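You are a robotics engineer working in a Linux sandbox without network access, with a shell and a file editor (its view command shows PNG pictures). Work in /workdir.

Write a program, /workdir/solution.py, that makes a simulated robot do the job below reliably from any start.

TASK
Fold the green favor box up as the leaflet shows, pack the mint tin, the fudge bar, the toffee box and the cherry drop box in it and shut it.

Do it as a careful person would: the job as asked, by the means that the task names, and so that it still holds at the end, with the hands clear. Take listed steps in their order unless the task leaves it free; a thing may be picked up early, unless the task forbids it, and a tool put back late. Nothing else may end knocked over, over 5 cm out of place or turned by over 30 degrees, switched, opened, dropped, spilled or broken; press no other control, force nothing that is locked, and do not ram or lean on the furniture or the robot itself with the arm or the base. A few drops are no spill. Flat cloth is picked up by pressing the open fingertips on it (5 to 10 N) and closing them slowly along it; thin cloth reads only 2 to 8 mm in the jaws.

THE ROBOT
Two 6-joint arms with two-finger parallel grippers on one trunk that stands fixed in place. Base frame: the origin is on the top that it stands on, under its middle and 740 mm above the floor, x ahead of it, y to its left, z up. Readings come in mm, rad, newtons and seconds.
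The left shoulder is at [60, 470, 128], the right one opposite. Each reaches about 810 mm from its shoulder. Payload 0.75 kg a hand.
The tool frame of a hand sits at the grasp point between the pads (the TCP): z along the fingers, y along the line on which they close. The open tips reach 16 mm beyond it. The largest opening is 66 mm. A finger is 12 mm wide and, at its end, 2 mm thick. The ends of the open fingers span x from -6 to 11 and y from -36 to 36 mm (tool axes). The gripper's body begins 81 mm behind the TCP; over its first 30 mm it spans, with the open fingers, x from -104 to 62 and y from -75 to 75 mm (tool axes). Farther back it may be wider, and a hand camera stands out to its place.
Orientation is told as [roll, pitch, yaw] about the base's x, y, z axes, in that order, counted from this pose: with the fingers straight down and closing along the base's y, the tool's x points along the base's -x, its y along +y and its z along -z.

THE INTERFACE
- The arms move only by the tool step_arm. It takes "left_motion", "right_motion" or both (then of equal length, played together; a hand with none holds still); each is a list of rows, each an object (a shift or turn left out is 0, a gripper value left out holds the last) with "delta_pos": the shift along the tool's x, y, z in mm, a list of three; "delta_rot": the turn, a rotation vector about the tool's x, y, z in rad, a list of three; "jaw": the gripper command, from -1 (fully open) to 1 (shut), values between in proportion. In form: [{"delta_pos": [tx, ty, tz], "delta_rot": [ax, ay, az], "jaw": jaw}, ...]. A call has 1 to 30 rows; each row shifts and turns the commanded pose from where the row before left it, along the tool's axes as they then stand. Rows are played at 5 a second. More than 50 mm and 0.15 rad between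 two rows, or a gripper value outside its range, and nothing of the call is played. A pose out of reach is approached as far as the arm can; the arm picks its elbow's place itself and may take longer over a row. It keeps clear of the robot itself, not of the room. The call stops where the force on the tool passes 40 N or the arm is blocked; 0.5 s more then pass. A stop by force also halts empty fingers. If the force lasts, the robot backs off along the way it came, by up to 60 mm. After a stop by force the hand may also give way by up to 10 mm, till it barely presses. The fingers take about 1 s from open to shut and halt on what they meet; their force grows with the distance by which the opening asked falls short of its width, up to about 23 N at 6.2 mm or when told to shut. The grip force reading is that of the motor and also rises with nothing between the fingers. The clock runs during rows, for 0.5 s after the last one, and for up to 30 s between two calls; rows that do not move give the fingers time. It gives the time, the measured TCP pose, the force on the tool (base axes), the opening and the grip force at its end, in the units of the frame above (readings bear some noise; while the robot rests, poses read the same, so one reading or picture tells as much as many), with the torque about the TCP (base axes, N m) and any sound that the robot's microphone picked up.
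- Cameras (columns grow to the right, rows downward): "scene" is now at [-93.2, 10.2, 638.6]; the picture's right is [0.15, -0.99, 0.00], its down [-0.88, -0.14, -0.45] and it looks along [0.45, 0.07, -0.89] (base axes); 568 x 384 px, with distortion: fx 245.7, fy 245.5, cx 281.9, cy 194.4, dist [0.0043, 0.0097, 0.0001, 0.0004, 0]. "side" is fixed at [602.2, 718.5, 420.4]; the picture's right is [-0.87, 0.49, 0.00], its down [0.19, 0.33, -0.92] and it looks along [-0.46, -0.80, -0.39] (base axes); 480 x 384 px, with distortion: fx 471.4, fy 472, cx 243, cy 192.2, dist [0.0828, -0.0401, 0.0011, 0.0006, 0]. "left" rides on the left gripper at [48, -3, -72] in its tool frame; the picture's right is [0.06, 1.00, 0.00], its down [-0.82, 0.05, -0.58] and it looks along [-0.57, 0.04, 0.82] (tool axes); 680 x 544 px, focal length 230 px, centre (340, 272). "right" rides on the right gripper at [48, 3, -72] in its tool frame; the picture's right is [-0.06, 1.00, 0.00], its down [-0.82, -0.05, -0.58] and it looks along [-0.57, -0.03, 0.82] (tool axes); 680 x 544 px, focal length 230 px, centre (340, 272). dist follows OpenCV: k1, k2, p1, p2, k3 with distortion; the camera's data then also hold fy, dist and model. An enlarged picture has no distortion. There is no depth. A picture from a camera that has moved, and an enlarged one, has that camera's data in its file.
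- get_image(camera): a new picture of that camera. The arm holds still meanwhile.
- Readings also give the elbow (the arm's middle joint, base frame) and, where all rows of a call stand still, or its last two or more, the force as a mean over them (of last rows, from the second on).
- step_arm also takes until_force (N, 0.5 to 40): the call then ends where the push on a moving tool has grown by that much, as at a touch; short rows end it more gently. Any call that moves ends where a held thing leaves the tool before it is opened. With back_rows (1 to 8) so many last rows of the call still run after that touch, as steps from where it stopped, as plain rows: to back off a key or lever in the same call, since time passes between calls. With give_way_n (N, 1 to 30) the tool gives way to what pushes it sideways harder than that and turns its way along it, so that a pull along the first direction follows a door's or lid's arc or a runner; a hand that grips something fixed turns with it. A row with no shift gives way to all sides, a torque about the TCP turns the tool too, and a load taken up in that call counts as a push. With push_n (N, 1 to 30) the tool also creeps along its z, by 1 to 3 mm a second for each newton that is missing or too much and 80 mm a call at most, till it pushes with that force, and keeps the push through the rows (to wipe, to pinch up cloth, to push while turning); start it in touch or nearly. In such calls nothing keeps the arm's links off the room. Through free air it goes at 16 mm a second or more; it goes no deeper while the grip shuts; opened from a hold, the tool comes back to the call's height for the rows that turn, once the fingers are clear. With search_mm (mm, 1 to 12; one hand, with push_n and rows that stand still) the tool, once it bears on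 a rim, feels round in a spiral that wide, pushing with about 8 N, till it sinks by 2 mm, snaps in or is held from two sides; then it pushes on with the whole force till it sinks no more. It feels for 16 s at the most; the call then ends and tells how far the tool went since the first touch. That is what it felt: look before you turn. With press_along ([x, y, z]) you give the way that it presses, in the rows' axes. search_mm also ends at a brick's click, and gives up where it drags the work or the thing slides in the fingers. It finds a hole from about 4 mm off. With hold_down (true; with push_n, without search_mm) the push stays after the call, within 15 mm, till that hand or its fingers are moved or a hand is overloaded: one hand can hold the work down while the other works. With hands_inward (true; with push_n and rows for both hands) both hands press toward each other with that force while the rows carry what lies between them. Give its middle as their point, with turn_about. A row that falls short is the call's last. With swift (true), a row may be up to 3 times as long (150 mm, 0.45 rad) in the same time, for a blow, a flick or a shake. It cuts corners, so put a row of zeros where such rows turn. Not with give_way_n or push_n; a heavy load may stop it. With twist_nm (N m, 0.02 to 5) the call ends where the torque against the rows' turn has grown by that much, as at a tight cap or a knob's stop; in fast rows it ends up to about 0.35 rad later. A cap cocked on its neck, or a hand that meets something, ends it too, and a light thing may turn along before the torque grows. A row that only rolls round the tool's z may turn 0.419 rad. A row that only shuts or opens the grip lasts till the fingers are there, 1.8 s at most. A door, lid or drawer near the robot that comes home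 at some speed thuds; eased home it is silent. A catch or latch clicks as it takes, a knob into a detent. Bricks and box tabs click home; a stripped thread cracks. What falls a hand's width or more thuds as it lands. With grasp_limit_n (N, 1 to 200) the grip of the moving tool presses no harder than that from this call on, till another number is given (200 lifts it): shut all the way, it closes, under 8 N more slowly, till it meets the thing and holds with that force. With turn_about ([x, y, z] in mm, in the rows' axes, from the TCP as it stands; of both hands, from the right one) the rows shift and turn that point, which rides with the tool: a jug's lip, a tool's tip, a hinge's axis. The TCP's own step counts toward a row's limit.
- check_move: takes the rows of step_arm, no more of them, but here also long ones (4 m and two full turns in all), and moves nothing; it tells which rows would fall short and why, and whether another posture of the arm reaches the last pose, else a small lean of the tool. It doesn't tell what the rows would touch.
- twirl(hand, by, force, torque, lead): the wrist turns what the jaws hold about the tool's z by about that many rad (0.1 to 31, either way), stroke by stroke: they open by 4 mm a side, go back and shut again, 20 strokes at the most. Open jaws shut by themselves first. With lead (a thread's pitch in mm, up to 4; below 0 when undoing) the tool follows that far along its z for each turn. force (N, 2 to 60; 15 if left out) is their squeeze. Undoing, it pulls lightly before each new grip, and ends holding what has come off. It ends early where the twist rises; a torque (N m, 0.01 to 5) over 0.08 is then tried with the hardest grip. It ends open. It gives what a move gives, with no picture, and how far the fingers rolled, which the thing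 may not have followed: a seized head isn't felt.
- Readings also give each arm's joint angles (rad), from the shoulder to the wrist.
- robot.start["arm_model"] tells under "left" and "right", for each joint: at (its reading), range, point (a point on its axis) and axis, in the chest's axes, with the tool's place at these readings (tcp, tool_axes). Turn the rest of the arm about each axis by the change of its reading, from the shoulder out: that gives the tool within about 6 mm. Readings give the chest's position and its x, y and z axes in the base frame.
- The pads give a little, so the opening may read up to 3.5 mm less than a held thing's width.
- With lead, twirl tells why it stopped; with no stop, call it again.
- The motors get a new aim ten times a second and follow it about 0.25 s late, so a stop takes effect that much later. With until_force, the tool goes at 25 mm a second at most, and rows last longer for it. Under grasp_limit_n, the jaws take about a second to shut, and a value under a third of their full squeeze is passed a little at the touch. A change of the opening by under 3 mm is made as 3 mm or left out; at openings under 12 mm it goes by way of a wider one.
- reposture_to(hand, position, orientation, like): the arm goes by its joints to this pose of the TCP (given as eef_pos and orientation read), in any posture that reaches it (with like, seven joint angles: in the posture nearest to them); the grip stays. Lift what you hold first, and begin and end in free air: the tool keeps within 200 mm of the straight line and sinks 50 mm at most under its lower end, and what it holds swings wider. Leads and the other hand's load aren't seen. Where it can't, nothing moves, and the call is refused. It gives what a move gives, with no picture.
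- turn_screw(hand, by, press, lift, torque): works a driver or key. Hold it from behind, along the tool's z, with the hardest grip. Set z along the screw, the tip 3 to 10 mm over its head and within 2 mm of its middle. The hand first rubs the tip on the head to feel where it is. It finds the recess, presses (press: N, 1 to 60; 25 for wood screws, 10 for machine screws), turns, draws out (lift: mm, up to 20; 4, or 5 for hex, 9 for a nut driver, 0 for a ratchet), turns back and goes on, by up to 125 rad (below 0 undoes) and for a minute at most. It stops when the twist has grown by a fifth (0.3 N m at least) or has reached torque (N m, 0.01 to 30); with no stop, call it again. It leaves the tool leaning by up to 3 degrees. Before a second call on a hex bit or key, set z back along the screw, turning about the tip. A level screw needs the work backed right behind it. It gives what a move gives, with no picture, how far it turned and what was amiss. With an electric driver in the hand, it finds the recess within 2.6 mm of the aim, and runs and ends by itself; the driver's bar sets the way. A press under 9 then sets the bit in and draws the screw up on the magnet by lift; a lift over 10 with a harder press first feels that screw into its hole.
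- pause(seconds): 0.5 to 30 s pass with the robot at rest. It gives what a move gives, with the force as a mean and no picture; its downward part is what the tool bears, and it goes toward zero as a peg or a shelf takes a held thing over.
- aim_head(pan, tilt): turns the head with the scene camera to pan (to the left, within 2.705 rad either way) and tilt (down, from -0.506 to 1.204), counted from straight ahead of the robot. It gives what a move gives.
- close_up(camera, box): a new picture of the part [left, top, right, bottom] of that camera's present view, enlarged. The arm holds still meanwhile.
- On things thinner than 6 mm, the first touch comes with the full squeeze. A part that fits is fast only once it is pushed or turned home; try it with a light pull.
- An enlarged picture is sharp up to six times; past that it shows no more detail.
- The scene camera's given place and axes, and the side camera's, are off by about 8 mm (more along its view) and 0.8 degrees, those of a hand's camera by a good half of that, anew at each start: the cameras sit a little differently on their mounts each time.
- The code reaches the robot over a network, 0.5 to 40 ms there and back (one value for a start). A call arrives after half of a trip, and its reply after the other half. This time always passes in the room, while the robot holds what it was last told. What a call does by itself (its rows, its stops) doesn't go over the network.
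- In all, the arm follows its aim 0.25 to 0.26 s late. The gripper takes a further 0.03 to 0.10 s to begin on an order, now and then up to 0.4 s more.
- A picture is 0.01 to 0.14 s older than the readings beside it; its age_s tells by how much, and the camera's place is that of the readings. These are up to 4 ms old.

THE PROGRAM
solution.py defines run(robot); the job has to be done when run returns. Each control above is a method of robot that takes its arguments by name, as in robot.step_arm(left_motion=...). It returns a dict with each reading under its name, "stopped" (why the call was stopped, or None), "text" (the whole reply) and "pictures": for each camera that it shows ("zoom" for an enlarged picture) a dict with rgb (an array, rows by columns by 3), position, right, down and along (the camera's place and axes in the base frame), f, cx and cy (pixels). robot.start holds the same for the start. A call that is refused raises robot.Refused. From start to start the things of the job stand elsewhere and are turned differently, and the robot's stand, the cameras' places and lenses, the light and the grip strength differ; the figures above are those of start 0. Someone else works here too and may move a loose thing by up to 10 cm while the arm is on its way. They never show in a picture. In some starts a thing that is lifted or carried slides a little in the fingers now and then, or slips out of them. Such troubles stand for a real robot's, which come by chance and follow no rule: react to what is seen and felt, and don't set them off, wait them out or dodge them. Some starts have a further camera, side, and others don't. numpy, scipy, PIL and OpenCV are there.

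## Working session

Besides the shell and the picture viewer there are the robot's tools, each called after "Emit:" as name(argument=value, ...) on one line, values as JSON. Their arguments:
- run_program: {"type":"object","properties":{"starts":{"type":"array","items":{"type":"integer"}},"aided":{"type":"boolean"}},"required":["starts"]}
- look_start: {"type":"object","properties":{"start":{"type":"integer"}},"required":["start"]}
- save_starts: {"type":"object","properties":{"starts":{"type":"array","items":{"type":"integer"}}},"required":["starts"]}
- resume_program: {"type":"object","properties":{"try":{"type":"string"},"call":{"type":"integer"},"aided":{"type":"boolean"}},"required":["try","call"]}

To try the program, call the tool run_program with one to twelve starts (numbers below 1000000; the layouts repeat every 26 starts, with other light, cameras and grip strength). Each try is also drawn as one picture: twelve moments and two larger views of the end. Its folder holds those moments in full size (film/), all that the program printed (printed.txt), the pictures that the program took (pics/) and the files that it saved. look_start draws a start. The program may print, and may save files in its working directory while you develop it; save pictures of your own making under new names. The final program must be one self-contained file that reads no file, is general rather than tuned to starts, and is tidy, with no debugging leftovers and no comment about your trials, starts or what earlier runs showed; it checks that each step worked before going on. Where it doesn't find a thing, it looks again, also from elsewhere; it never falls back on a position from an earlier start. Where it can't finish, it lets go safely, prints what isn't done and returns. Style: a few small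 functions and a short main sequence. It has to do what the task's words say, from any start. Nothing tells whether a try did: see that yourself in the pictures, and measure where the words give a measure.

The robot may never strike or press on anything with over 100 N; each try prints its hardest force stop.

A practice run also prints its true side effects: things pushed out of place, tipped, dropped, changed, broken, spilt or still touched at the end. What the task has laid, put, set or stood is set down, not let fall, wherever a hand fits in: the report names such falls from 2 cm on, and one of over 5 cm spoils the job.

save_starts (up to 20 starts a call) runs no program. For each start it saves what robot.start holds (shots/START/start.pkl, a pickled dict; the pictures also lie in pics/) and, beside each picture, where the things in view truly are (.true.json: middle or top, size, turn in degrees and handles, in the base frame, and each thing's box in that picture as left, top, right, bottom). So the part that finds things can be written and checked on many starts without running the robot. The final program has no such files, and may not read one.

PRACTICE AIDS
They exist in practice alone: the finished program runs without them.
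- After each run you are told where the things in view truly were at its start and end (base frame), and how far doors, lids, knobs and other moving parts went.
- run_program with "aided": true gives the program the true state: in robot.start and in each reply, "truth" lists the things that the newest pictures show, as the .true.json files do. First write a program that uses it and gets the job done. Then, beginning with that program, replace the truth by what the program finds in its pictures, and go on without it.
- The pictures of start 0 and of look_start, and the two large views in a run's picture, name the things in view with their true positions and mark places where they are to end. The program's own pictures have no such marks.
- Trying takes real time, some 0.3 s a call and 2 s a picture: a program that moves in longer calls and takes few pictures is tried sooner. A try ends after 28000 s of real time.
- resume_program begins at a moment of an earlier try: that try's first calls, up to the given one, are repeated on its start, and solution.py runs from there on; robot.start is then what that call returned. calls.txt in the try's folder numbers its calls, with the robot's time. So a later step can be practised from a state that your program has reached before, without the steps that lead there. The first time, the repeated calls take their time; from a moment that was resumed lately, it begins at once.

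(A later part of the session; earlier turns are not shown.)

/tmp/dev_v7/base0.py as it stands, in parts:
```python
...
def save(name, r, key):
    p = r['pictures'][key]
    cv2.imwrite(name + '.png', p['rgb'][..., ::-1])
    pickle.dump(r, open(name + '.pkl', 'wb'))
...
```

View /workdir/tmp/v.png

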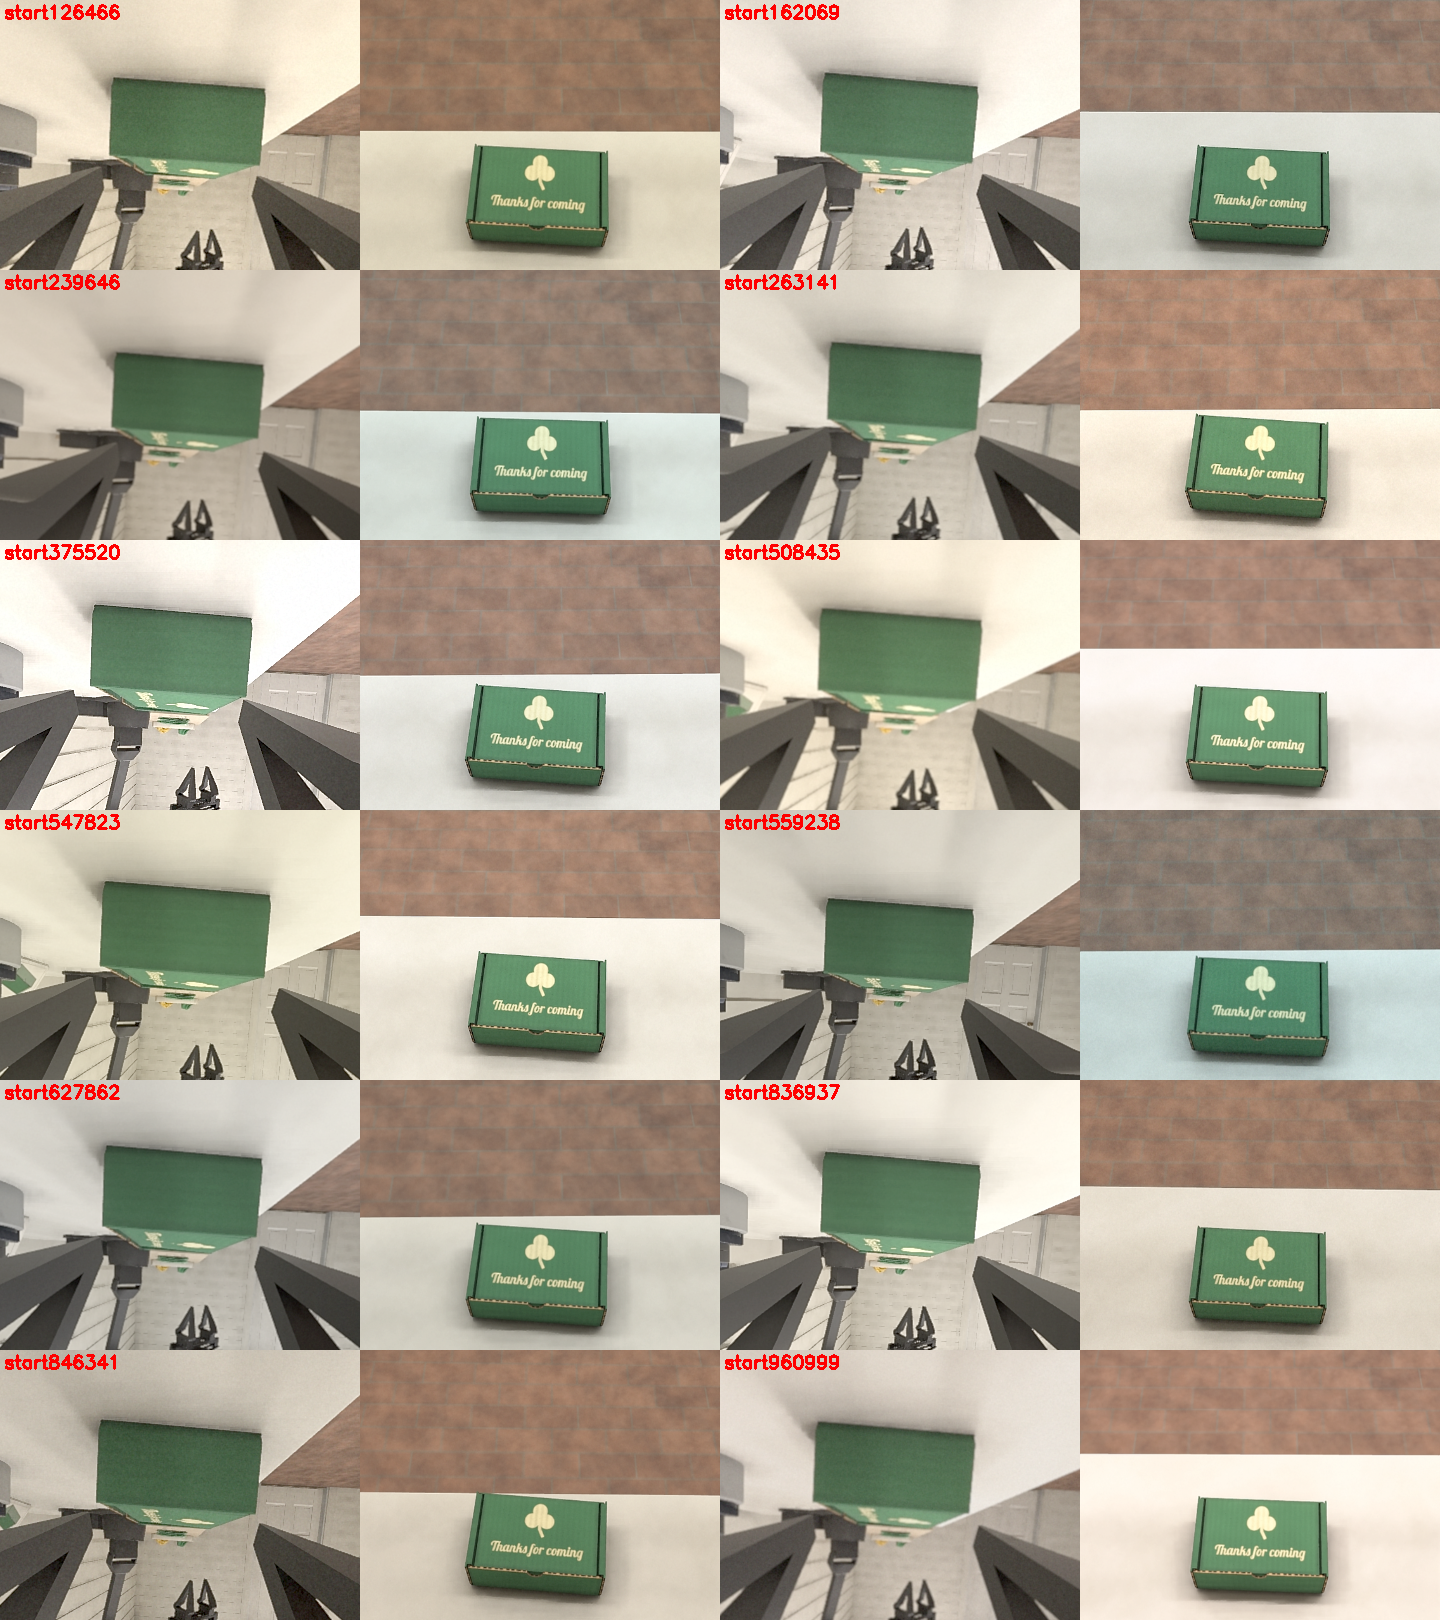

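```bash
cd /workdir && for d in runs/097_*; do echo "== $d"; tail -n 6 $d/printed.txt; done; ls runs/097_start547823; wc solution.py
```

```text
== runs/097_start126466
The box is folded, packed and shut.
== runs/097_start162069
Trouble: the cherry drop box had to be drawn clear first
The box is folded, packed and shut.
== runs/097_start239646
Trouble: the cherry drop box had to be drawn clear first
The box is folded, packed and shut.
== runs/097_start263141
Trouble: the mint tin had to be drawn clear first
Trouble: the toffee box had to be drawn clear first
The box is folded, packed and shut.
== runs/097_start375520
The box is folded, packed and shut.
== runs/097_start508435
Trouble: the cherry drop box had to be drawn clear first
The box is folded, packed and shut.
== runs/097_start547823
Trouble: a move was stopped: stopped in row 1 (right hand): the held thing left the tool; the commanded pose is now the measured one
The box is folded, packed and shut.
== runs/097_start559238
Trouble: the cherry drop box had to be drawn clear first
The box is folded, packed and shut.
== runs/097_start627862
The box is folded, packed and shut.
== runs/097_start836937
Trouble: the fudge bar is not where it was
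The box is folded, packed and shut.
== runs/097_start846341
Trouble: the fudge bar had to be drawn clear first
Trouble: the fudge bar had to be drawn clear first
The box is folded, packed and shut.
== runs/097_start960999
Trouble: the mint tin had to be drawn clear first
The box is folded, packed and shut.
calls.txt
film
film.png
pics
printed.txt
solution.py
 1687  9698 76448 solution.py
```

```bash
cd /workdir && grep -n -i "left the tool\|thud" runs/097_start547823/calls.txt | head; wc -l runs/097_start547823/calls.txt; ls runs/097_start547823/pics | grep png | tr '\n' ' '; echo; sed -n 1,5p runs/097_start547823/calls.txt | cut -c1-300
```

```text
541 runs/097_start547823/calls.txt
000_left.png 000_right.png 000_scene.png 000_side.png 002_scene.png 004_scene.png 005_left.png 006_right.png 008_left.png 009_right.png 012_left.png 013_right.png 016_left.png 017_right.png 019_left.png 020_right.png 023_left.png 024_right.png 025_zoom.png 026_scene.png 028_zoom.png 029_zoom.png 034_left.png 036_left.png 049_left.png 067_right.png 069_right.png 082_right.png 096_left.png 098_left.png 109_left.png 124_zoom.png 125_zoom.png 131_zoom.png 133_zoom.png 135_zoom.png 138_zoom.png 146_zoom.png 152_zoom.png 163_zoom.png 179_zoom.png 216_zoom.png 222_zoom.png 244_zoom.png 263_zoom.png 264_zoom.png 333_zoom.png 349_zoom.png 350_zoom.png 354_right.png 356_right.png 368_right.png 382_zoom.png 383_zoom.png 384_zoom.png 385_zoom.png 389_right.png 391_right.png 408_zoom.png 409_zoom.png 410_zoom.png 411_zoom.png 415_right.png 417_right.png 427_right.png 442_zoom.png 443_zoom.png 444_zoom.png 445_zoom.png 449_left.png 451_left.png 463_left.png 475_zoom.png 476_zoom.png 477_zoom.png 478_zoom.png 482_left.png 484_left.png 498_left.png 510_zoom.png 511_zoom.png 588_zoom.png 590_left.png 
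1 1.2 s aim_head
2 1.2 s get_image
3 4.6 s step_arm
4 4.6 s get_image
5 4.9 s get_image
```

View /workdir/runs/097_start547823/film.png

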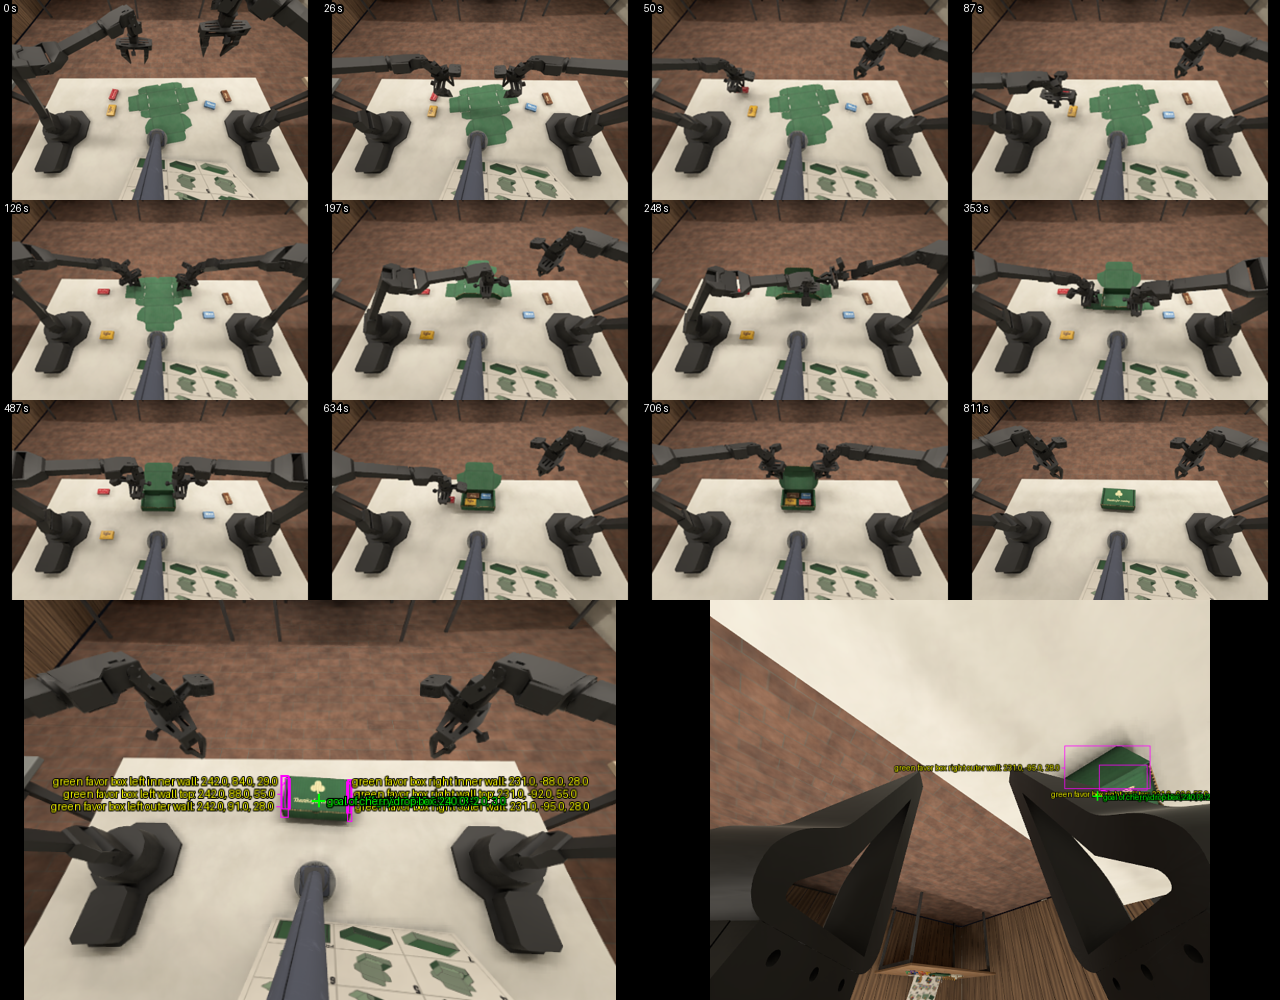

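```bash
cd /workdir && sed -n 1,560p solution.py
```

```text
"""Folds the green favor box as its leaflet shows, packs the four sweets in it and shuts it.

Lengths are in mm and angles in degrees, but for joints. The box frame has its origin on the
table under the middle of the floor, x toward the front wall, y along it and z up.
"""
import re
from contextlib import suppress
from functools import partial

import cv2
import numpy as np
from scipy.ndimage import gaussian_filter, map_coordinates
from scipy.optimize import minimize
from scipy.spatial.transform import Rotation

X, Y, Z = np.eye(3)


class Failed(Exception):
    """A step did not work."""


# ---------------------------------------------------------------- poses

def unit(v):
    return np.asarray(v, float) / np.linalg.norm(v)


def pose(place=(0, 0, 0), axes=np.eye(3)):
    T = np.eye(4)
    T[:3, :3], T[:3, 3] = axes, place
    return T


def turn(axis, degrees, about=(0, 0, 0)):
    R = cv2.Rodrigues(np.radians(degrees) * np.asarray(axis, float))[0]
    return pose(about - R @ about, R)


def nudge(six):
    """The pose of a small shift and a rotation vector."""
    return pose(six[:3]) @ turn(six[3:], 1)


def apply(T, points):
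    return np.asarray(points, float) @ T[:3, :3].T + T[:3, 3]


def rotvec(R):
    return Rotation.from_matrix(R[:3, :3]).as_rotvec()


def between(A, B, share):
    R = A[:3, :3] @ cv2.Rodrigues(share * rotvec(A[:3, :3].T @ B[:3, :3]))[0]
    return pose(A[:3, 3] + share * (B[:3, 3] - A[:3, 3]), R)


# ---------------------------------------------------------------- the box

CARD = 3.0
FLOOR_X, FLOOR_Y, WALL = 54.0, 93.2, 53.3


def blank():
    """Each panel's parent, a point and the axis of its crease, and its outline on the flat blank."""
    def both(half):
        return half + [(x, -y) for x, y in half[::-1]]

    panels = {
        'floor': (None, (0, 0), Z, both([(54, 93.2), (-54, 93.2)])),
        'front': ('floor', (54, 0), -Y, both([(97, 3), (107.4, 11), (107.4, 90.2), (54, 90.2)])),
        'back': ('floor', (-54, 0), Y, both([(-54, 90.2), (-107.4, 90.2)])),
        'lid': ('back', (-107.4, 0), Y, both([(-107.4, 82), (-211.4, 82)])),
        'tuck': ('lid', (-211.4, 0), Y, both([(-211.4, 76.7), (-236, 76.7), (-246, 73.5), (-254.5, 65), (-257.5, 54)])),
    }
    ear = [(57.6, 90), (57.6, 134.6), (61.4, 139.1), (89.5, 139.1), (103.5, 114), (105.6, 90)]
    wing = [(-110, 82), (-110, 86), (-114.7, 96), (-121, 103.4), (-129, 110), (-140, 117.4), (-153.5, 125),
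            (-189, 125), (-204.2, 82)]
    for side, mark in ((1, '+'), (-1, '-')):
        for name, parent, crease, outline in (
                ('front ear', 'front', 90, ear),
                ('back ear', 'back', 90, [(-x, y) for x, y in ear]),
                ('outer', 'floor', 93.2, [(55.5, 93.2), (55.5, 146.2), (-55.5, 146.2), (-55.5, 93.2)]),
                ('top', 'outer' + mark, 146.2, [(51.5, 146.2), (51.2, 153.2), (-51.2, 153.2), (-51.5, 146.2)]),
                ('inner', 'top' + mark, 153.2, [(51.2, 153.2), (48.6, 203.4), (-48.6, 203.4), (-51.2, 153.2)]),
                ('wing', 'lid', 82, wing)):
            panels[name + mark] = (parent, (0, side * crease), side * X, [(x, side * y) for x, y in outline])
    return panels


PANELS = blank()
NAMES = list(PANELS)
OUTLINES = [[(x, y, CARD / 2) for x, y in panel[3]] for panel in PANELS.values()]
SLOTS = [[(a * x, b * y) for x, y in ((17.6, 84.2), (39.6, 84.2), (39.6, 88.6), (17.6, 88.6))]
         for a in (1, -1) for b in (1, -1)]


def panel_poses(angles):
    """How each panel has moved from the flat blank, in the box frame, at these fold angles."""
    poses = {'floor': np.eye(4)}
    for name in NAMES[1:]:
        parent, point, axis, _ = PANELS[name]
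        poses[name] = poses[parent] @ turn(axis, angles.get(name, 0), np.array([*point, CARD / 2]))
    return poses


def inside(outline, point):
    return cv2.pointPolygonTest(np.float32(outline), (float(point[0]), float(point[1])), False) > 0


def edge_samples():
    """Points along the cut edges: panel number, place on the blank, outward normal, and whether
    a neighbour lies against that edge while the blank is flat."""
    rows = []
    outlines = [(k, PANELS[name][3], 1) for k, name in enumerate(NAMES) if k] + [(0, slot, -1) for slot in SLOTS]
    for k, outline, outward in outlines:
        corners = np.array(outline, float)
        for a, b in zip(corners, np.roll(corners, -1, 0)):
            length = np.linalg.norm(b - a)
            normal = np.array([b[1] - a[1], a[0] - b[0]]) / length
            normal *= -outward if inside(outline, (a + b) / 2 + 0.3 * normal) else outward
            for along in np.linspace(2, length - 2, int(length / 3)) if length > 6 else ():
                point = a + (b - a) * along / length
                near = [reach for reach in (0.5, 4) if k and any(inside(p[3], point + reach * normal)
                                                                 for p in PANELS.values())]
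                if 0.5 not in near:
                    rows.append((k, *point, *normal, bool(near)))
    rows = np.array(rows)
    flat = np.zeros((len(rows), 1))
    return rows[:, 0].astype(int), np.c_[rows[:, 1:3], flat + CARD / 2], np.c_[rows[:, 3:5], flat], rows[:, 5] > 0


EDGE_PANEL, EDGE_POINT, EDGE_NORMAL, EDGE_SLIT = edge_samples()
PANEL_MAP = np.full((480, 560), -1, np.int32)
for number, panel in enumerate(PANELS.values()):
    cv2.fillPoly(PANEL_MAP, [np.int32(np.round(np.array(panel[3]) + (280, 240)))], number)


def hidden(points, own, eye, poses):
    """Which of the points some other panel hides from the eye."""
    covered = np.zeros(len(points), bool)
    for k, T in enumerate(poses):
        a, b = apply(np.linalg.inv(T), eye), apply(np.linalg.inv(T), points)
        share = (CARD / 2 - a[2]) / (b[:, 2] - a[2] + 1e-9)
        hit = a + share[:, None] * (b - a)
        column, row = np.clip(hit[:, :2] + (280.5, 240.5), 0, (559, 479)).astype(int).T
        covered |= (share > 0) & (share < 1) & (PANEL_MAP[row, column] == k) & (own != k)
    return covered


# ---------------------------------------------------------------- the sweets

SWEET_HEIGHT = 17.0
# Length, width and the range of hues, as an angle in the plane of log(red / green) and log(blue / green).
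SWEETS = {'fudge bar': (75, 34, (304, 342)), 'cherry drop box': (70, 36, (345, 395)),
          'mint tin': (60, 40, (105, 165)), 'toffee box': (65, 42, (265, 303))}


def sweet_corners(name, place, heights=(0, SWEET_HEIGHT)):
    """The corners of a sweet whose place is x, y and the bearing of its length."""
    length, width, _ = SWEETS[name]
    corners = [(x * length / 2, y * width / 2, z) for z in heights for x in (1, -1) for y in (1, -1)]
    return apply(pose((*place[:2], 0)) @ turn(Z, place[2]), corners)


# ---------------------------------------------------------------- the arms

HANDS = ('left', 'right')
SIDE = {'left': 1, 'right': -1}
JOINTS = [0, 1, 3, 4, 5, 6]
FINGERTIP = pose((3.5, 0, 16.4))
# The outline of a finger's end as its camera sees it: outer edge, end, inner edge (fingertip frame, shut).
FINGER_END = np.array([(9.6, 2.1, -15.6), (5.1, 0, -0.6), (-5.05, 0, -0.6), (-9.55, 1.0, -15.6)])
OPEN = 66.0


def read_tool(reply, hand):
    axes = Rotation.from_euler('xyz', reply[hand + '_orientation']).as_matrix() @ np.diag([-1.0, 1, -1])
    return pose(reply[hand + '_eef_pos'], axes)


class Chain:
    """An arm's kinematics as its motors see them."""

    def __init__(self, start, hand):
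        model, chest = start['arm_model'][hand], np.array(start['chest position'])
        self.rest, self.range = np.array(model['at'])[JOINTS], np.array(model['range'])[JOINTS]
        self.points = np.array(model['point'])[JOINTS] + chest
        self.axes = np.array([unit(model['axis'][j]) for j in JOINTS])
        self.tool = pose(model['tcp'] + chest, Rotation.from_matrix(np.transpose(model['tool_axes'])).as_matrix())

    def links(self, q):
        T, moved = np.eye(4), []
        for axis, point, angle in zip(self.axes, self.points, np.degrees(q - self.rest)):
            T = T @ turn(axis, angle, point)
            moved.append(T)
        return np.array(moved)

    def forward(self, q):
        return self.links(q)[-1] @ self.tool

    def jacobian(self, q):
        links = self.links(q)
        axes = np.einsum('jab,jb->ja', links[:, :3, :3], self.axes)
        points = np.einsum('jab,jb->ja', links[:, :3, :3], self.points) + links[:, :3, 3]
        return np.vstack([np.cross(axes, (links[-1] @ self.tool)[:3, 3] - points).T, axes.T])

    def solve(self, goal, q, forward=None):
        """The joint angles next to q at which forward gives the goal, and by how much that is missed."""
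        forward, scale = forward or self.forward, np.array([1, 1, 1, 200, 200, 200])
        for _ in range(60):
            T = forward(q)
            error = np.r_[goal[:3, 3] - T[:3, 3], rotvec(goal[:3, :3] @ T[:3, :3].T)] * scale
            if np.abs(error).max() < 0.02:
                break
            J = self.jacobian(q) * scale[:, None]
            step = np.linalg.solve(J.T @ J + 4 * np.eye(6), J.T @ error)
            q = q + step * min(1, 0.3 / np.abs(step).max())
        return q, np.abs(error).max()


# ---------------------------------------------------------------- seeing

CARD_COLOUR = np.array([82, 120, 85])


def balance(rgb):
    """The gains that take out a camera's cast: they give the greenest large part of its picture the card's colour."""
    colour = cv2.GaussianBlur(rgb.astype(np.float32), (0, 0), 2)
    usable = (colour.min(2) > 20) & (colour.max(2) < 245)
    greenness = np.where(usable, np.log(colour + 1) @ (-1, 2, -1), -9)
    card = np.abs(greenness - np.percentile(greenness, 97.5, method='nearest')) < 0.2
    return CARD_COLOUR / (np.median(colour[card], axis=0) + 1e-3)


class Picture:
    def __init__(self, data, gains=1):
        self.rgb, self.focal = np.float32(data['rgb'] * gains), data['f']
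        # A channel that overflowed was at least as bright as the others.
        self.rgb = np.where(data['rgb'] > 250, self.rgb.max(2, keepdims=True), self.rgb)
        self.centre = np.array([data['cx'], data['cy']]) - 0.5
        if 'dist' in data:
            lens = np.array([[self.focal, 0, self.centre[0]], [0, data['fy'], self.centre[1]], [0, 0, 1]])
            self.rgb = cv2.undistort(self.rgb, lens, np.array(data['dist'], float))
        axes = Rotation.from_matrix(np.c_[data['right'], data['down'], data['along']]).as_matrix()
        self.told = pose(data['position'], axes)
        self.green = self.rgb[..., 1] - self.rgb[..., 0]
        self.light = self.rgb.max(2)
        self.card = cv2.medianBlur(np.uint8(self.green > 0.13 * self.light + 4), 5) > 0

    def project(self, camera, points):
        seen = (points - camera[:3, 3]) @ camera[:3, :3]
        return seen[..., :2] / np.maximum(seen[..., 2:], 1e-3) * self.focal + self.centre

    def patches(self, hues):
        """The convex outlines of the things whose hue against the table's white lies in a range: as far as
        that hue reaches, pale or vivid, and as far as their sharp edges do, since glare may bleach them."""
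        colour = cv2.GaussianBlur(self.rgb, (0, 0), 0.8)
        dimmest = colour.min(2)
        colour /= np.median(colour[dimmest >= np.percentile(dimmest, 85)], axis=0)
        red, green, blue = np.log(colour + 0.04).transpose(2, 0, 1)
        hue, vivid = np.degrees(np.arctan2(blue - green, red - green)), np.hypot(blue - green, red - green)
        tinted = ((hue - hues[0]) % 360 < hues[1] - hues[0]) & (colour.max(2) > 0.15)
        masks = [cv2.morphologyEx(np.uint8(tinted & (vivid > least)), cv2.MORPH_OPEN, np.ones((3, 3)))
                 for least in (0.07, 0.14, 0.3)]
        edges = cv2.Canny(np.uint8(np.clip(200 * colour, 0, 255)), 50, 100)
        for mask in (*masks, masks[0] | edges):
            mask = cv2.morphologyEx(mask, cv2.MORPH_CLOSE, np.ones((5, 5)))
            for patch in cv2.findContours(mask, cv2.RETR_EXTERNAL, cv2.CHAIN_APPROX_SIMPLE)[0]:
                if cv2.contourArea(patch) > 30:
                    hull = cv2.convexHull(patch)
                    within = cv2.fillConvexPoly(np.zeros_like(mask), hull, 1) > 0
                    if np.mean((tinted[within] - 0.5) * vivid[within] ** 2) > 0.005:
                        yield np.float32(hull[:, 0])


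def sample(image, pixels, outside=np.nan):
    return map_coordinates(image, [pixels[..., 1], pixels[..., 0]], order=1, cval=outside)


def normals(pixels, along, outward):
    """Unit normals in the picture of edges through pixels and along, pointing to outward's side."""
    normal = (along - pixels)[:, ::-1] * (1, -1)
    normal *= np.sign((normal * (outward - pixels)).sum(1))[:, None]
    return normal / (np.linalg.norm(normal, axis=1)[:, None] + 1e-9)


def steepest_fall(image, pixels, normal, reach):
    """How far along each normal the image falls most steeply, and how steeply per pixel."""
    steps = np.arange(-reach - 1, reach + 1.01, 0.5)
    profile = sample(gaussian_filter(image, max(0.7, reach / 10)), pixels[:, None] + normal[:, None] * steps[:, None])
    fall = np.nan_to_num(profile[:, :-2] - profile[:, 2:])
    k = (fall * np.exp(-0.5 * (steps[1:-1] / reach) ** 2))[:, 1:-1].argmax(1) + 1
    before, peak, after = (fall[np.arange(len(k)), k + d] for d in (-1, 0, 1))
    shift = np.clip(0.5 * (before - after) / np.minimum(before - 2 * peak + after, -1e-6), -1, 1)
    return steps[k + 1] + 0.5 * shift, peak * (peak >= np.maximum(before, after))


def finger_outline(gap):
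    """Points on the outline of the fingers' ends, and at each the way along it and the way out of the finger."""
    edges = np.diff(FINGER_END, axis=0)
    points = (FINGER_END[:-1] + np.linspace(0.15, 0.85, 12)[:, None, None] * edges).reshape(-1, 3) + (0, gap / 2, 0)
    along, outward = np.tile(edges / 20, (12, 1)), np.tile([(1, 0, 0), (0, -1, 0), (0, -1, 0)], (12, 1))
    return [np.vstack([a, a * (1, -1, 1)]) for a in (points, along, outward)]


class Belief:
    """A Kalman filter over the errors of the arms and the cameras, the box's pose and its fold angles."""

    def __init__(self, chains):
        spreads = {'scene': [6, 6, 6, 0.6, 0.6, 0.6], 'box': [0.01] * 6, 'folds': [0.01] * (len(NAMES) - 1),
                   'jitter': [0.01] * 6}
        for hand in HANDS:
            spreads.update({hand + ' joints': [1, 0.7, 0.7, 3, 3, 4], hand + ' base': [2, 2, 2, 0.4, 0.4, 0.4],
                            hand + ' tip': [1, 0.7, 1], hand + ' camera': [4, 4, 7, 0.4, 0.4, 0.4]})
        ends = np.cumsum([len(s) for s in spreads.values()])
        self.index = {key: np.arange(end - len(s), end) for (key, s), end in zip(spreads.items(), ends)}
        self.index.update({name: self.index['folds'][k:k + 1] for k, name in enumerate(NAMES[1:])})
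        self.spreads, self.chains = np.concatenate(list(spreads.values())), chains
        self.forget()

    def forget(self):
        self.x, self.P = np.zeros(len(self.spreads)), np.diag(self.spreads ** 2)

    def __getitem__(self, key):
        return self.x[self.index[key]]

    def reset(self, key, spread, value=None):
        """Forgets what is known of these numbers, down to the given spread."""
        i = self.index[key]
        self.P[i, :] = self.P[:, i] = 0
        self.P[i, i] = np.square(spread)
        if value is not None:
            self.x[i] = value

    def angles(self):
        return dict(zip(NAMES[1:], self['folds']))

    def box(self):
        x, y, z, roll, pitch, yaw = self['box']
        return pose((x, y, z)) @ turn(Z, yaw) @ turn((roll, pitch, 0), 1)

    def panels(self):
        return self.box() @ np.array(list(panel_poses(self.angles()).values()))

    def fingertip(self, hand, q):
        """The true pose of the middle between the fingers' ends at these motor angles."""
        chain = self.chains[hand]
        shoulder = pose(chain.points[1])
        tool = chain.forward(q + np.radians(self[hand + ' joints']))
        return (shoulder @ nudge(self[hand + ' base']) @ np.linalg.inv(shoulder) @ tool @ FINGERTIP
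                @ pose(self[hand + ' tip']))

    def slopes(self, function, keys):
        """The derivatives of a function of the state, by the state's numbers under these keys."""
        value = function()
        slopes = np.zeros(value.shape + self.x.shape)
        for i in np.concatenate([self.index[key] for key in keys]):
            self.x[i] += 0.01
            slopes[..., i] = (function() - value) / 0.01
            self.x[i] -= 0.01
        return slopes

    def fit(self, measure, reaches):
        """Updates the state from edges sought over ever shorter reaches (pixels); gives the share that fit.
        measure(reach) gives each edge's offset, its derivatives, and the number of edges sought."""
        start, knowledge = self.x.copy(), np.linalg.inv(self.P)
        for reach in reaches:
            offset, slopes, sought = measure(reach)
            step, trust = np.zeros_like(self.x), np.ones(len(offset))
            for _ in range(6):
                weighted = slopes.T * trust / max(1.5, reach / 2) ** 2
                total = knowledge + weighted @ slopes
                step = np.linalg.solve(total, weighted @ offset - knowledge @ (self.x - start))
                trust = 1 / (1 + ((offset - slopes @ step) / max(0.8, reach / 4)) ** 2) ** 2
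            self.x += step
        self.P = np.linalg.inv(total)
        return (np.abs(offset - slopes @ step) < 1.2).sum() / max(sought, 1)


class View:
    """A picture, and where its camera truly was as far as the belief knows."""

    def __init__(self, belief, picture, arm=None):
        self.belief, self.picture, self.arm = belief, picture, arm
        self.keys = ['scene', 'jitter']
        if arm:
            self.q, self.gap = arm.q.copy(), arm.gap
            self.keys = [arm.hand + part for part in (' joints', ' base', ' tip', ' camera')] + ['jitter']

    def mount(self):
        return self.arm.mount @ nudge(self.belief[self.arm.hand + ' camera'])

    def camera(self):
        if self.arm:
            camera = self.belief.fingertip(self.arm.hand, self.q) @ self.mount()
        else:
            camera = self.picture.told @ nudge(self.belief['scene'])
        return camera @ nudge(self.belief['jitter'])

    def outline(self):
        """The box's cut edges in sight: their numbers, a function for their pixels, and their normals."""
        poses, camera = self.belief.panels(), self.camera()
        T = poses[EDGE_PANEL]
        middle = np.einsum('nab,nb->na', T[:, :3, :3], EDGE_POINT) + T[:, :3, 3]
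        sight = camera[:3, 3] - middle
        facing = (sight * T[:, :3, 2]).sum(1) / np.linalg.norm(sight, axis=1)
        on_face = EDGE_POINT + np.outer(np.sign(facing) * CARD / 2, Z)

        def pixels(which, shift=0):
            moved = self.belief.panels()[EDGE_PANEL[which]]
            points = np.einsum('nab,nb->na', moved[:, :3, :3], (on_face + shift)[which]) + moved[:, :3, 3]
            return self.picture.project(self.camera(), points)

        every = np.arange(len(middle))
        inward = middle + T[:, :3, 2] * (np.sign(facing) * CARD / 2)[:, None] \
            - np.einsum('nab,nb->na', T[:, :3, :3], EDGE_NORMAL)
        shown = (np.abs(facing) > 0.15) & (-sight @ camera[:3, 2] > 20)
        shown &= ~hidden(inward, EDGE_PANEL, camera[:3, 3], poses)
        shown &= np.isfinite(sample(self.picture.green, pixels(every))) & ~(EDGE_SLIT & (middle[:, 2] < 8))
        which = every[shown]
        normal = normals(pixels(which), pixels(which, np.cross(EDGE_NORMAL, Z)), pixels(which, EDGE_NORMAL))
        return which, lambda: pixels(which), normal

    def box_edges(self, reach):
        picture = self.picture
        _, locate, normal = self.outline()
        pixels = locate()
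        offset, fall = steepest_fall(picture.green, pixels, normal, reach)
        found = pixels + normal * offset[:, None]
        on_card = sample(picture.green, found - 2.5 * normal, 0) > 12
        good = on_card & (fall > 5 / max(1, reach / 7))
        if reach > 4:
            good &= sample(picture.light, found + 5 * normal, 0) > 75
        slopes = self.belief.slopes(lambda: (locate() * normal).sum(1), self.keys + ['box', 'folds'])
        return offset[good], slopes[good], (sample(picture.green, pixels - 2.5 * normal, 0) > 12).sum()

    def finger_edges(self, reach):
        points, along, outward = finger_outline(self.gap)

        def locate(shift=0):
            return self.picture.project(self.mount(), points + shift)

        normal = normals(locate(), locate(along), locate(outward))
        offset, fall = steepest_fall(-np.sqrt(self.picture.light), locate(), normal, reach)
        slopes = self.belief.slopes(lambda: (locate() * normal).sum(1), [self.arm.hand + ' camera'])
        return 2 * offset[fall > 0.4], 2 * slopes[fall > 0.4], len(points)

    def search_fingers(self):
        """Shifts the camera on its mount to where the fingers' outline is darkest within and lightest outside."""
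        points, _, outward = finger_outline(self.gap)
        mount, light = self.arm.mount, gaussian_filter(np.log(self.picture.light + 10), 1)
        shifts = np.mgrid[-13.5:14:1.5, -13.5:14:1.5, -25.5:26:1.5].reshape(3, -1).T
        seen = points - (shifts @ mount[:3, :3].T)[:, None]
        outside, within = (sample(light, self.picture.project(mount, seen + side * outward), 0) for side in (1, -1))
        contrast = np.clip(outside - within, -0.4, 0.4).mean(1)
        self.belief.x[self.belief.index[self.arm.hand + ' camera'][:3]] = shifts[contrast.argmax()]

    def search_box(self):
        """Steps each loose number of the box to where its shape covers the most green and the least ground.
        Gives how much of the green in sight that explains."""
        belief, picture, camera = self.belief, self.picture, self.camera()
        pixels = np.indices(picture.card.shape)[::-1].reshape(2, -1).T
        x, y, _ = self.on_plane(pixels, 0).T.reshape(3, *picture.card.shape)
        leaflet, trunk = x < -50, (x < 70) & (np.abs(y) < 55)
        evidence = np.where(picture.card, 1, -1 * (picture.light > 75)) * ~(leaflet | trunk)
        if self.arm:
            # From close by nothing hides the box, so what is dark is ground as well.
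            evidence[~picture.card] = -1
        doubt = 25 * (picture.focal / np.linalg.norm(camera[:3, 3] - belief.box()[:3, 3])) ** 2
        start, spread = belief.x.copy(), np.sqrt(np.diag(belief.P))

        def cover():
            shape = np.zeros(evidence.shape, np.uint8)
            for T, outline in zip(belief.panels(), OUTLINES):
                cv2.fillPoly(shape, [np.int32(16 * picture.project(camera, apply(T, outline)))], 1, shift=4)
            return (evidence * shape).sum()

        def merit(i, value):
            belief.x[i] = value
            return cover() - doubt * abs(value - start[i]) / spread[i]

        loose = [i for i in np.r_[belief.index['box'], belief.index['folds']] if spread[i] > 3]
        for reach in (3, 2, 1, 0.5, 0.2):
            for i in loose:
                belief.x[i] = max(belief.x[i] + spread[i] * np.linspace(-reach, reach, 13), key=lambda v: merit(i, v))
        belief.P[loose, loose] = 9
        return cover() / max((evidence > 0).sum(), 1)

    def fit_box(self, reaches):
        self.belief.reset('jitter', [0.4, 0.4, 0.4, 0.15, 0.15, 0.15] if self.arm else [0.2] * 3 + [0.02] * 3, 0)
        return self.belief.fit(self.box_edges, reaches)

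    def on_plane(self, pixels, height):
        camera, picture = self.camera(), self.picture
        rays = np.c_[(pixels - picture.centre) / picture.focal, np.ones(len(pixels))] @ camera[:3, :3].T
        return camera[:3, 3] + rays * ((height - camera[2, 3]) / rays[:, 2])[:, None]

    def from_above(self, image, frame, size, step):
        """The image laid onto the plane z = 0 of a frame: rows run along its x, columns along its y."""
        x, y = np.meshgrid(*(np.arange(-s, s + step / 2, step) for s in size), indexing='ij')
        pixels = self.picture.project(self.camera(), apply(frame, np.stack([x, y, 0 * x], -1))).astype(np.float32)
        return cv2.remap(image, pixels[..., 0], pixels[..., 1], cv2.INTER_LINEAR)


def find_blank(view):
    """Where the flat blank lies (x, y, yaw), from its green shape, and how well that matches."""
    table = view.from_above(np.float32(view.picture.card), pose((200, 0, CARD)), (520, 580), 4)
    best = (0, None)
    for yaw in np.arange(-70, 71, 2):
        turned = cv2.getRotationMatrix2D((280, 240), -yaw, 0.25) + ((0, 0, -208), (0, 0, -168))
        shape = cv2.warpAffine(np.float32(PANEL_MAP >= 0), turned, (145, 145)).T
        _, score, _, (column, row) = cv2.minMaxLoc(cv2.matchTemplate(table, shape, cv2.TM_CCOEFF_NORMED))
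        if score > best[0]:
            best = (score, (4 * (row + 72) - 320, 4 * (column + 72) - 580, yaw))
    return best


def find_sweet(view, name, allowed, heights=(0, SWEET_HEIGHT)):
    """How well the best patch of a sweet's colour matches its shape between two heights (0 to 1), and its place."""
    camera, best = view.camera(), (0, None)

    def mismatch(place, patch):
        shape = cv2.convexHull(np.float32(view.picture.project(camera, sweet_corners(name, place, heights))))
        shared = cv2.intersectConvexConvex(shape, patch)[0]
        return 1 - shared / (cv2.contourArea(shape) + cv2.contourArea(patch) - shared)

    for patch in view.picture.patches(SWEETS[name][2]):
        flat = np.float32(view.on_plane(patch, heights[1] - 3)[:, :2])
        middle = (flat.min(0) + flat.max(0)) / 2
        if not (600 < cv2.contourArea(flat) < 9000 and allowed(middle)):
            continue
        start = min(([*middle, bearing] for bearing in range(0, 180, 10)), key=lambda place: mismatch(place, patch))
        fit = minimize(mismatch, start, (patch,), 'Nelder-Mead',
                       options={'initial_simplex': start + 5 * np.eye(4, 3), 'xatol': 0.1, 'fatol': 1e-3})
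        best = max(best, (1 - fit.fun, fit.x), key=lambda found: found[0])
    return best


def find_edge(view, middle, bearing, size):
    """Where the table ends along a bearing, within a strip about a point."""
    frame = pose((*middle, 0)) @ turn(Z, bearing)
    table = view.from_above(view.picture.rgb[..., 2], frame, size, 2)
    fall = np.median((table[:-4] - table[4:]) / (table[:-4] + table[4:] + 1), axis=1)
    return apply(frame, (4 - size[0] + 2 * fall.argmax(), 0, 0))


# ---------------------------------------------------------------- moving

STIFFNESS = np.array([60, 265, 227, 78, 37, 10.4])
FRICTION = np.array([4, 16, 10, 4, 5, 4]) * 1e-3


def grasp(tip, bearing, lean, roll=0):
    """A pose of the fingertips. The hand leans from upright toward a bearing. At roll 0 the fingers close
    across that bearing, with the camera underneath."""
    return pose(tip) @ turn(Z, bearing) @ turn(Y, lean) @ turn(Z, roll) @ turn(X, 180)


class Arm:
```

```bash
cd /workdir && python3 - <<'E'
from PIL import Image, ImageDraw
d='runs/097_start547823/pics/'
names=['382_zoom','385_zoom','389_right','391_right','408_zoom','411_zoom','415_right','427_right','442_zoom']
W,H=480,360
im=Image.new('RGB',(3*W,3*H))
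for i,n in enumerate(names):
    p=Image.open(d+n+'.png').convert('RGB'); p.thumbnail((W,H)); ImageDraw.Draw(p).text((4,4),n,fill=(255,0,0)); im.paste(p,((i%3)*W,(i//3)*H))
im.save('tmp/slip.png')
E
sed -n 386,412p runs/097_start547823/calls.txt | cut -c1-200
```

```text
386 573.8 s step_arm
387 574.5 s step_arm
388 575.2 s step_arm
389 576.0 s step_arm
390 577.1 s step_arm
391 578.0 s step_arm
392 578.9 s step_arm
393 580.9 s step_arm
394 582.8 s step_arm
395 583.5 s step_arm
396 584.6 s step_arm
397 588.0 s step_arm
398 588.1 s close_up
399 588.3 s close_up
400 588.4 s close_up
401 588.5 s close_up
402 588.7 s check_move
403 591.7 s step_arm
404 592.8 s step_arm
405 592.8 s get_image
406 593.9 s step_arm
407 593.9 s get_image
408 594.8 s step_arm
409 595.5 s step_arm
410 596.2 s step_arm
411 596.9 s step_arm
412 598.3 s step_arm
```

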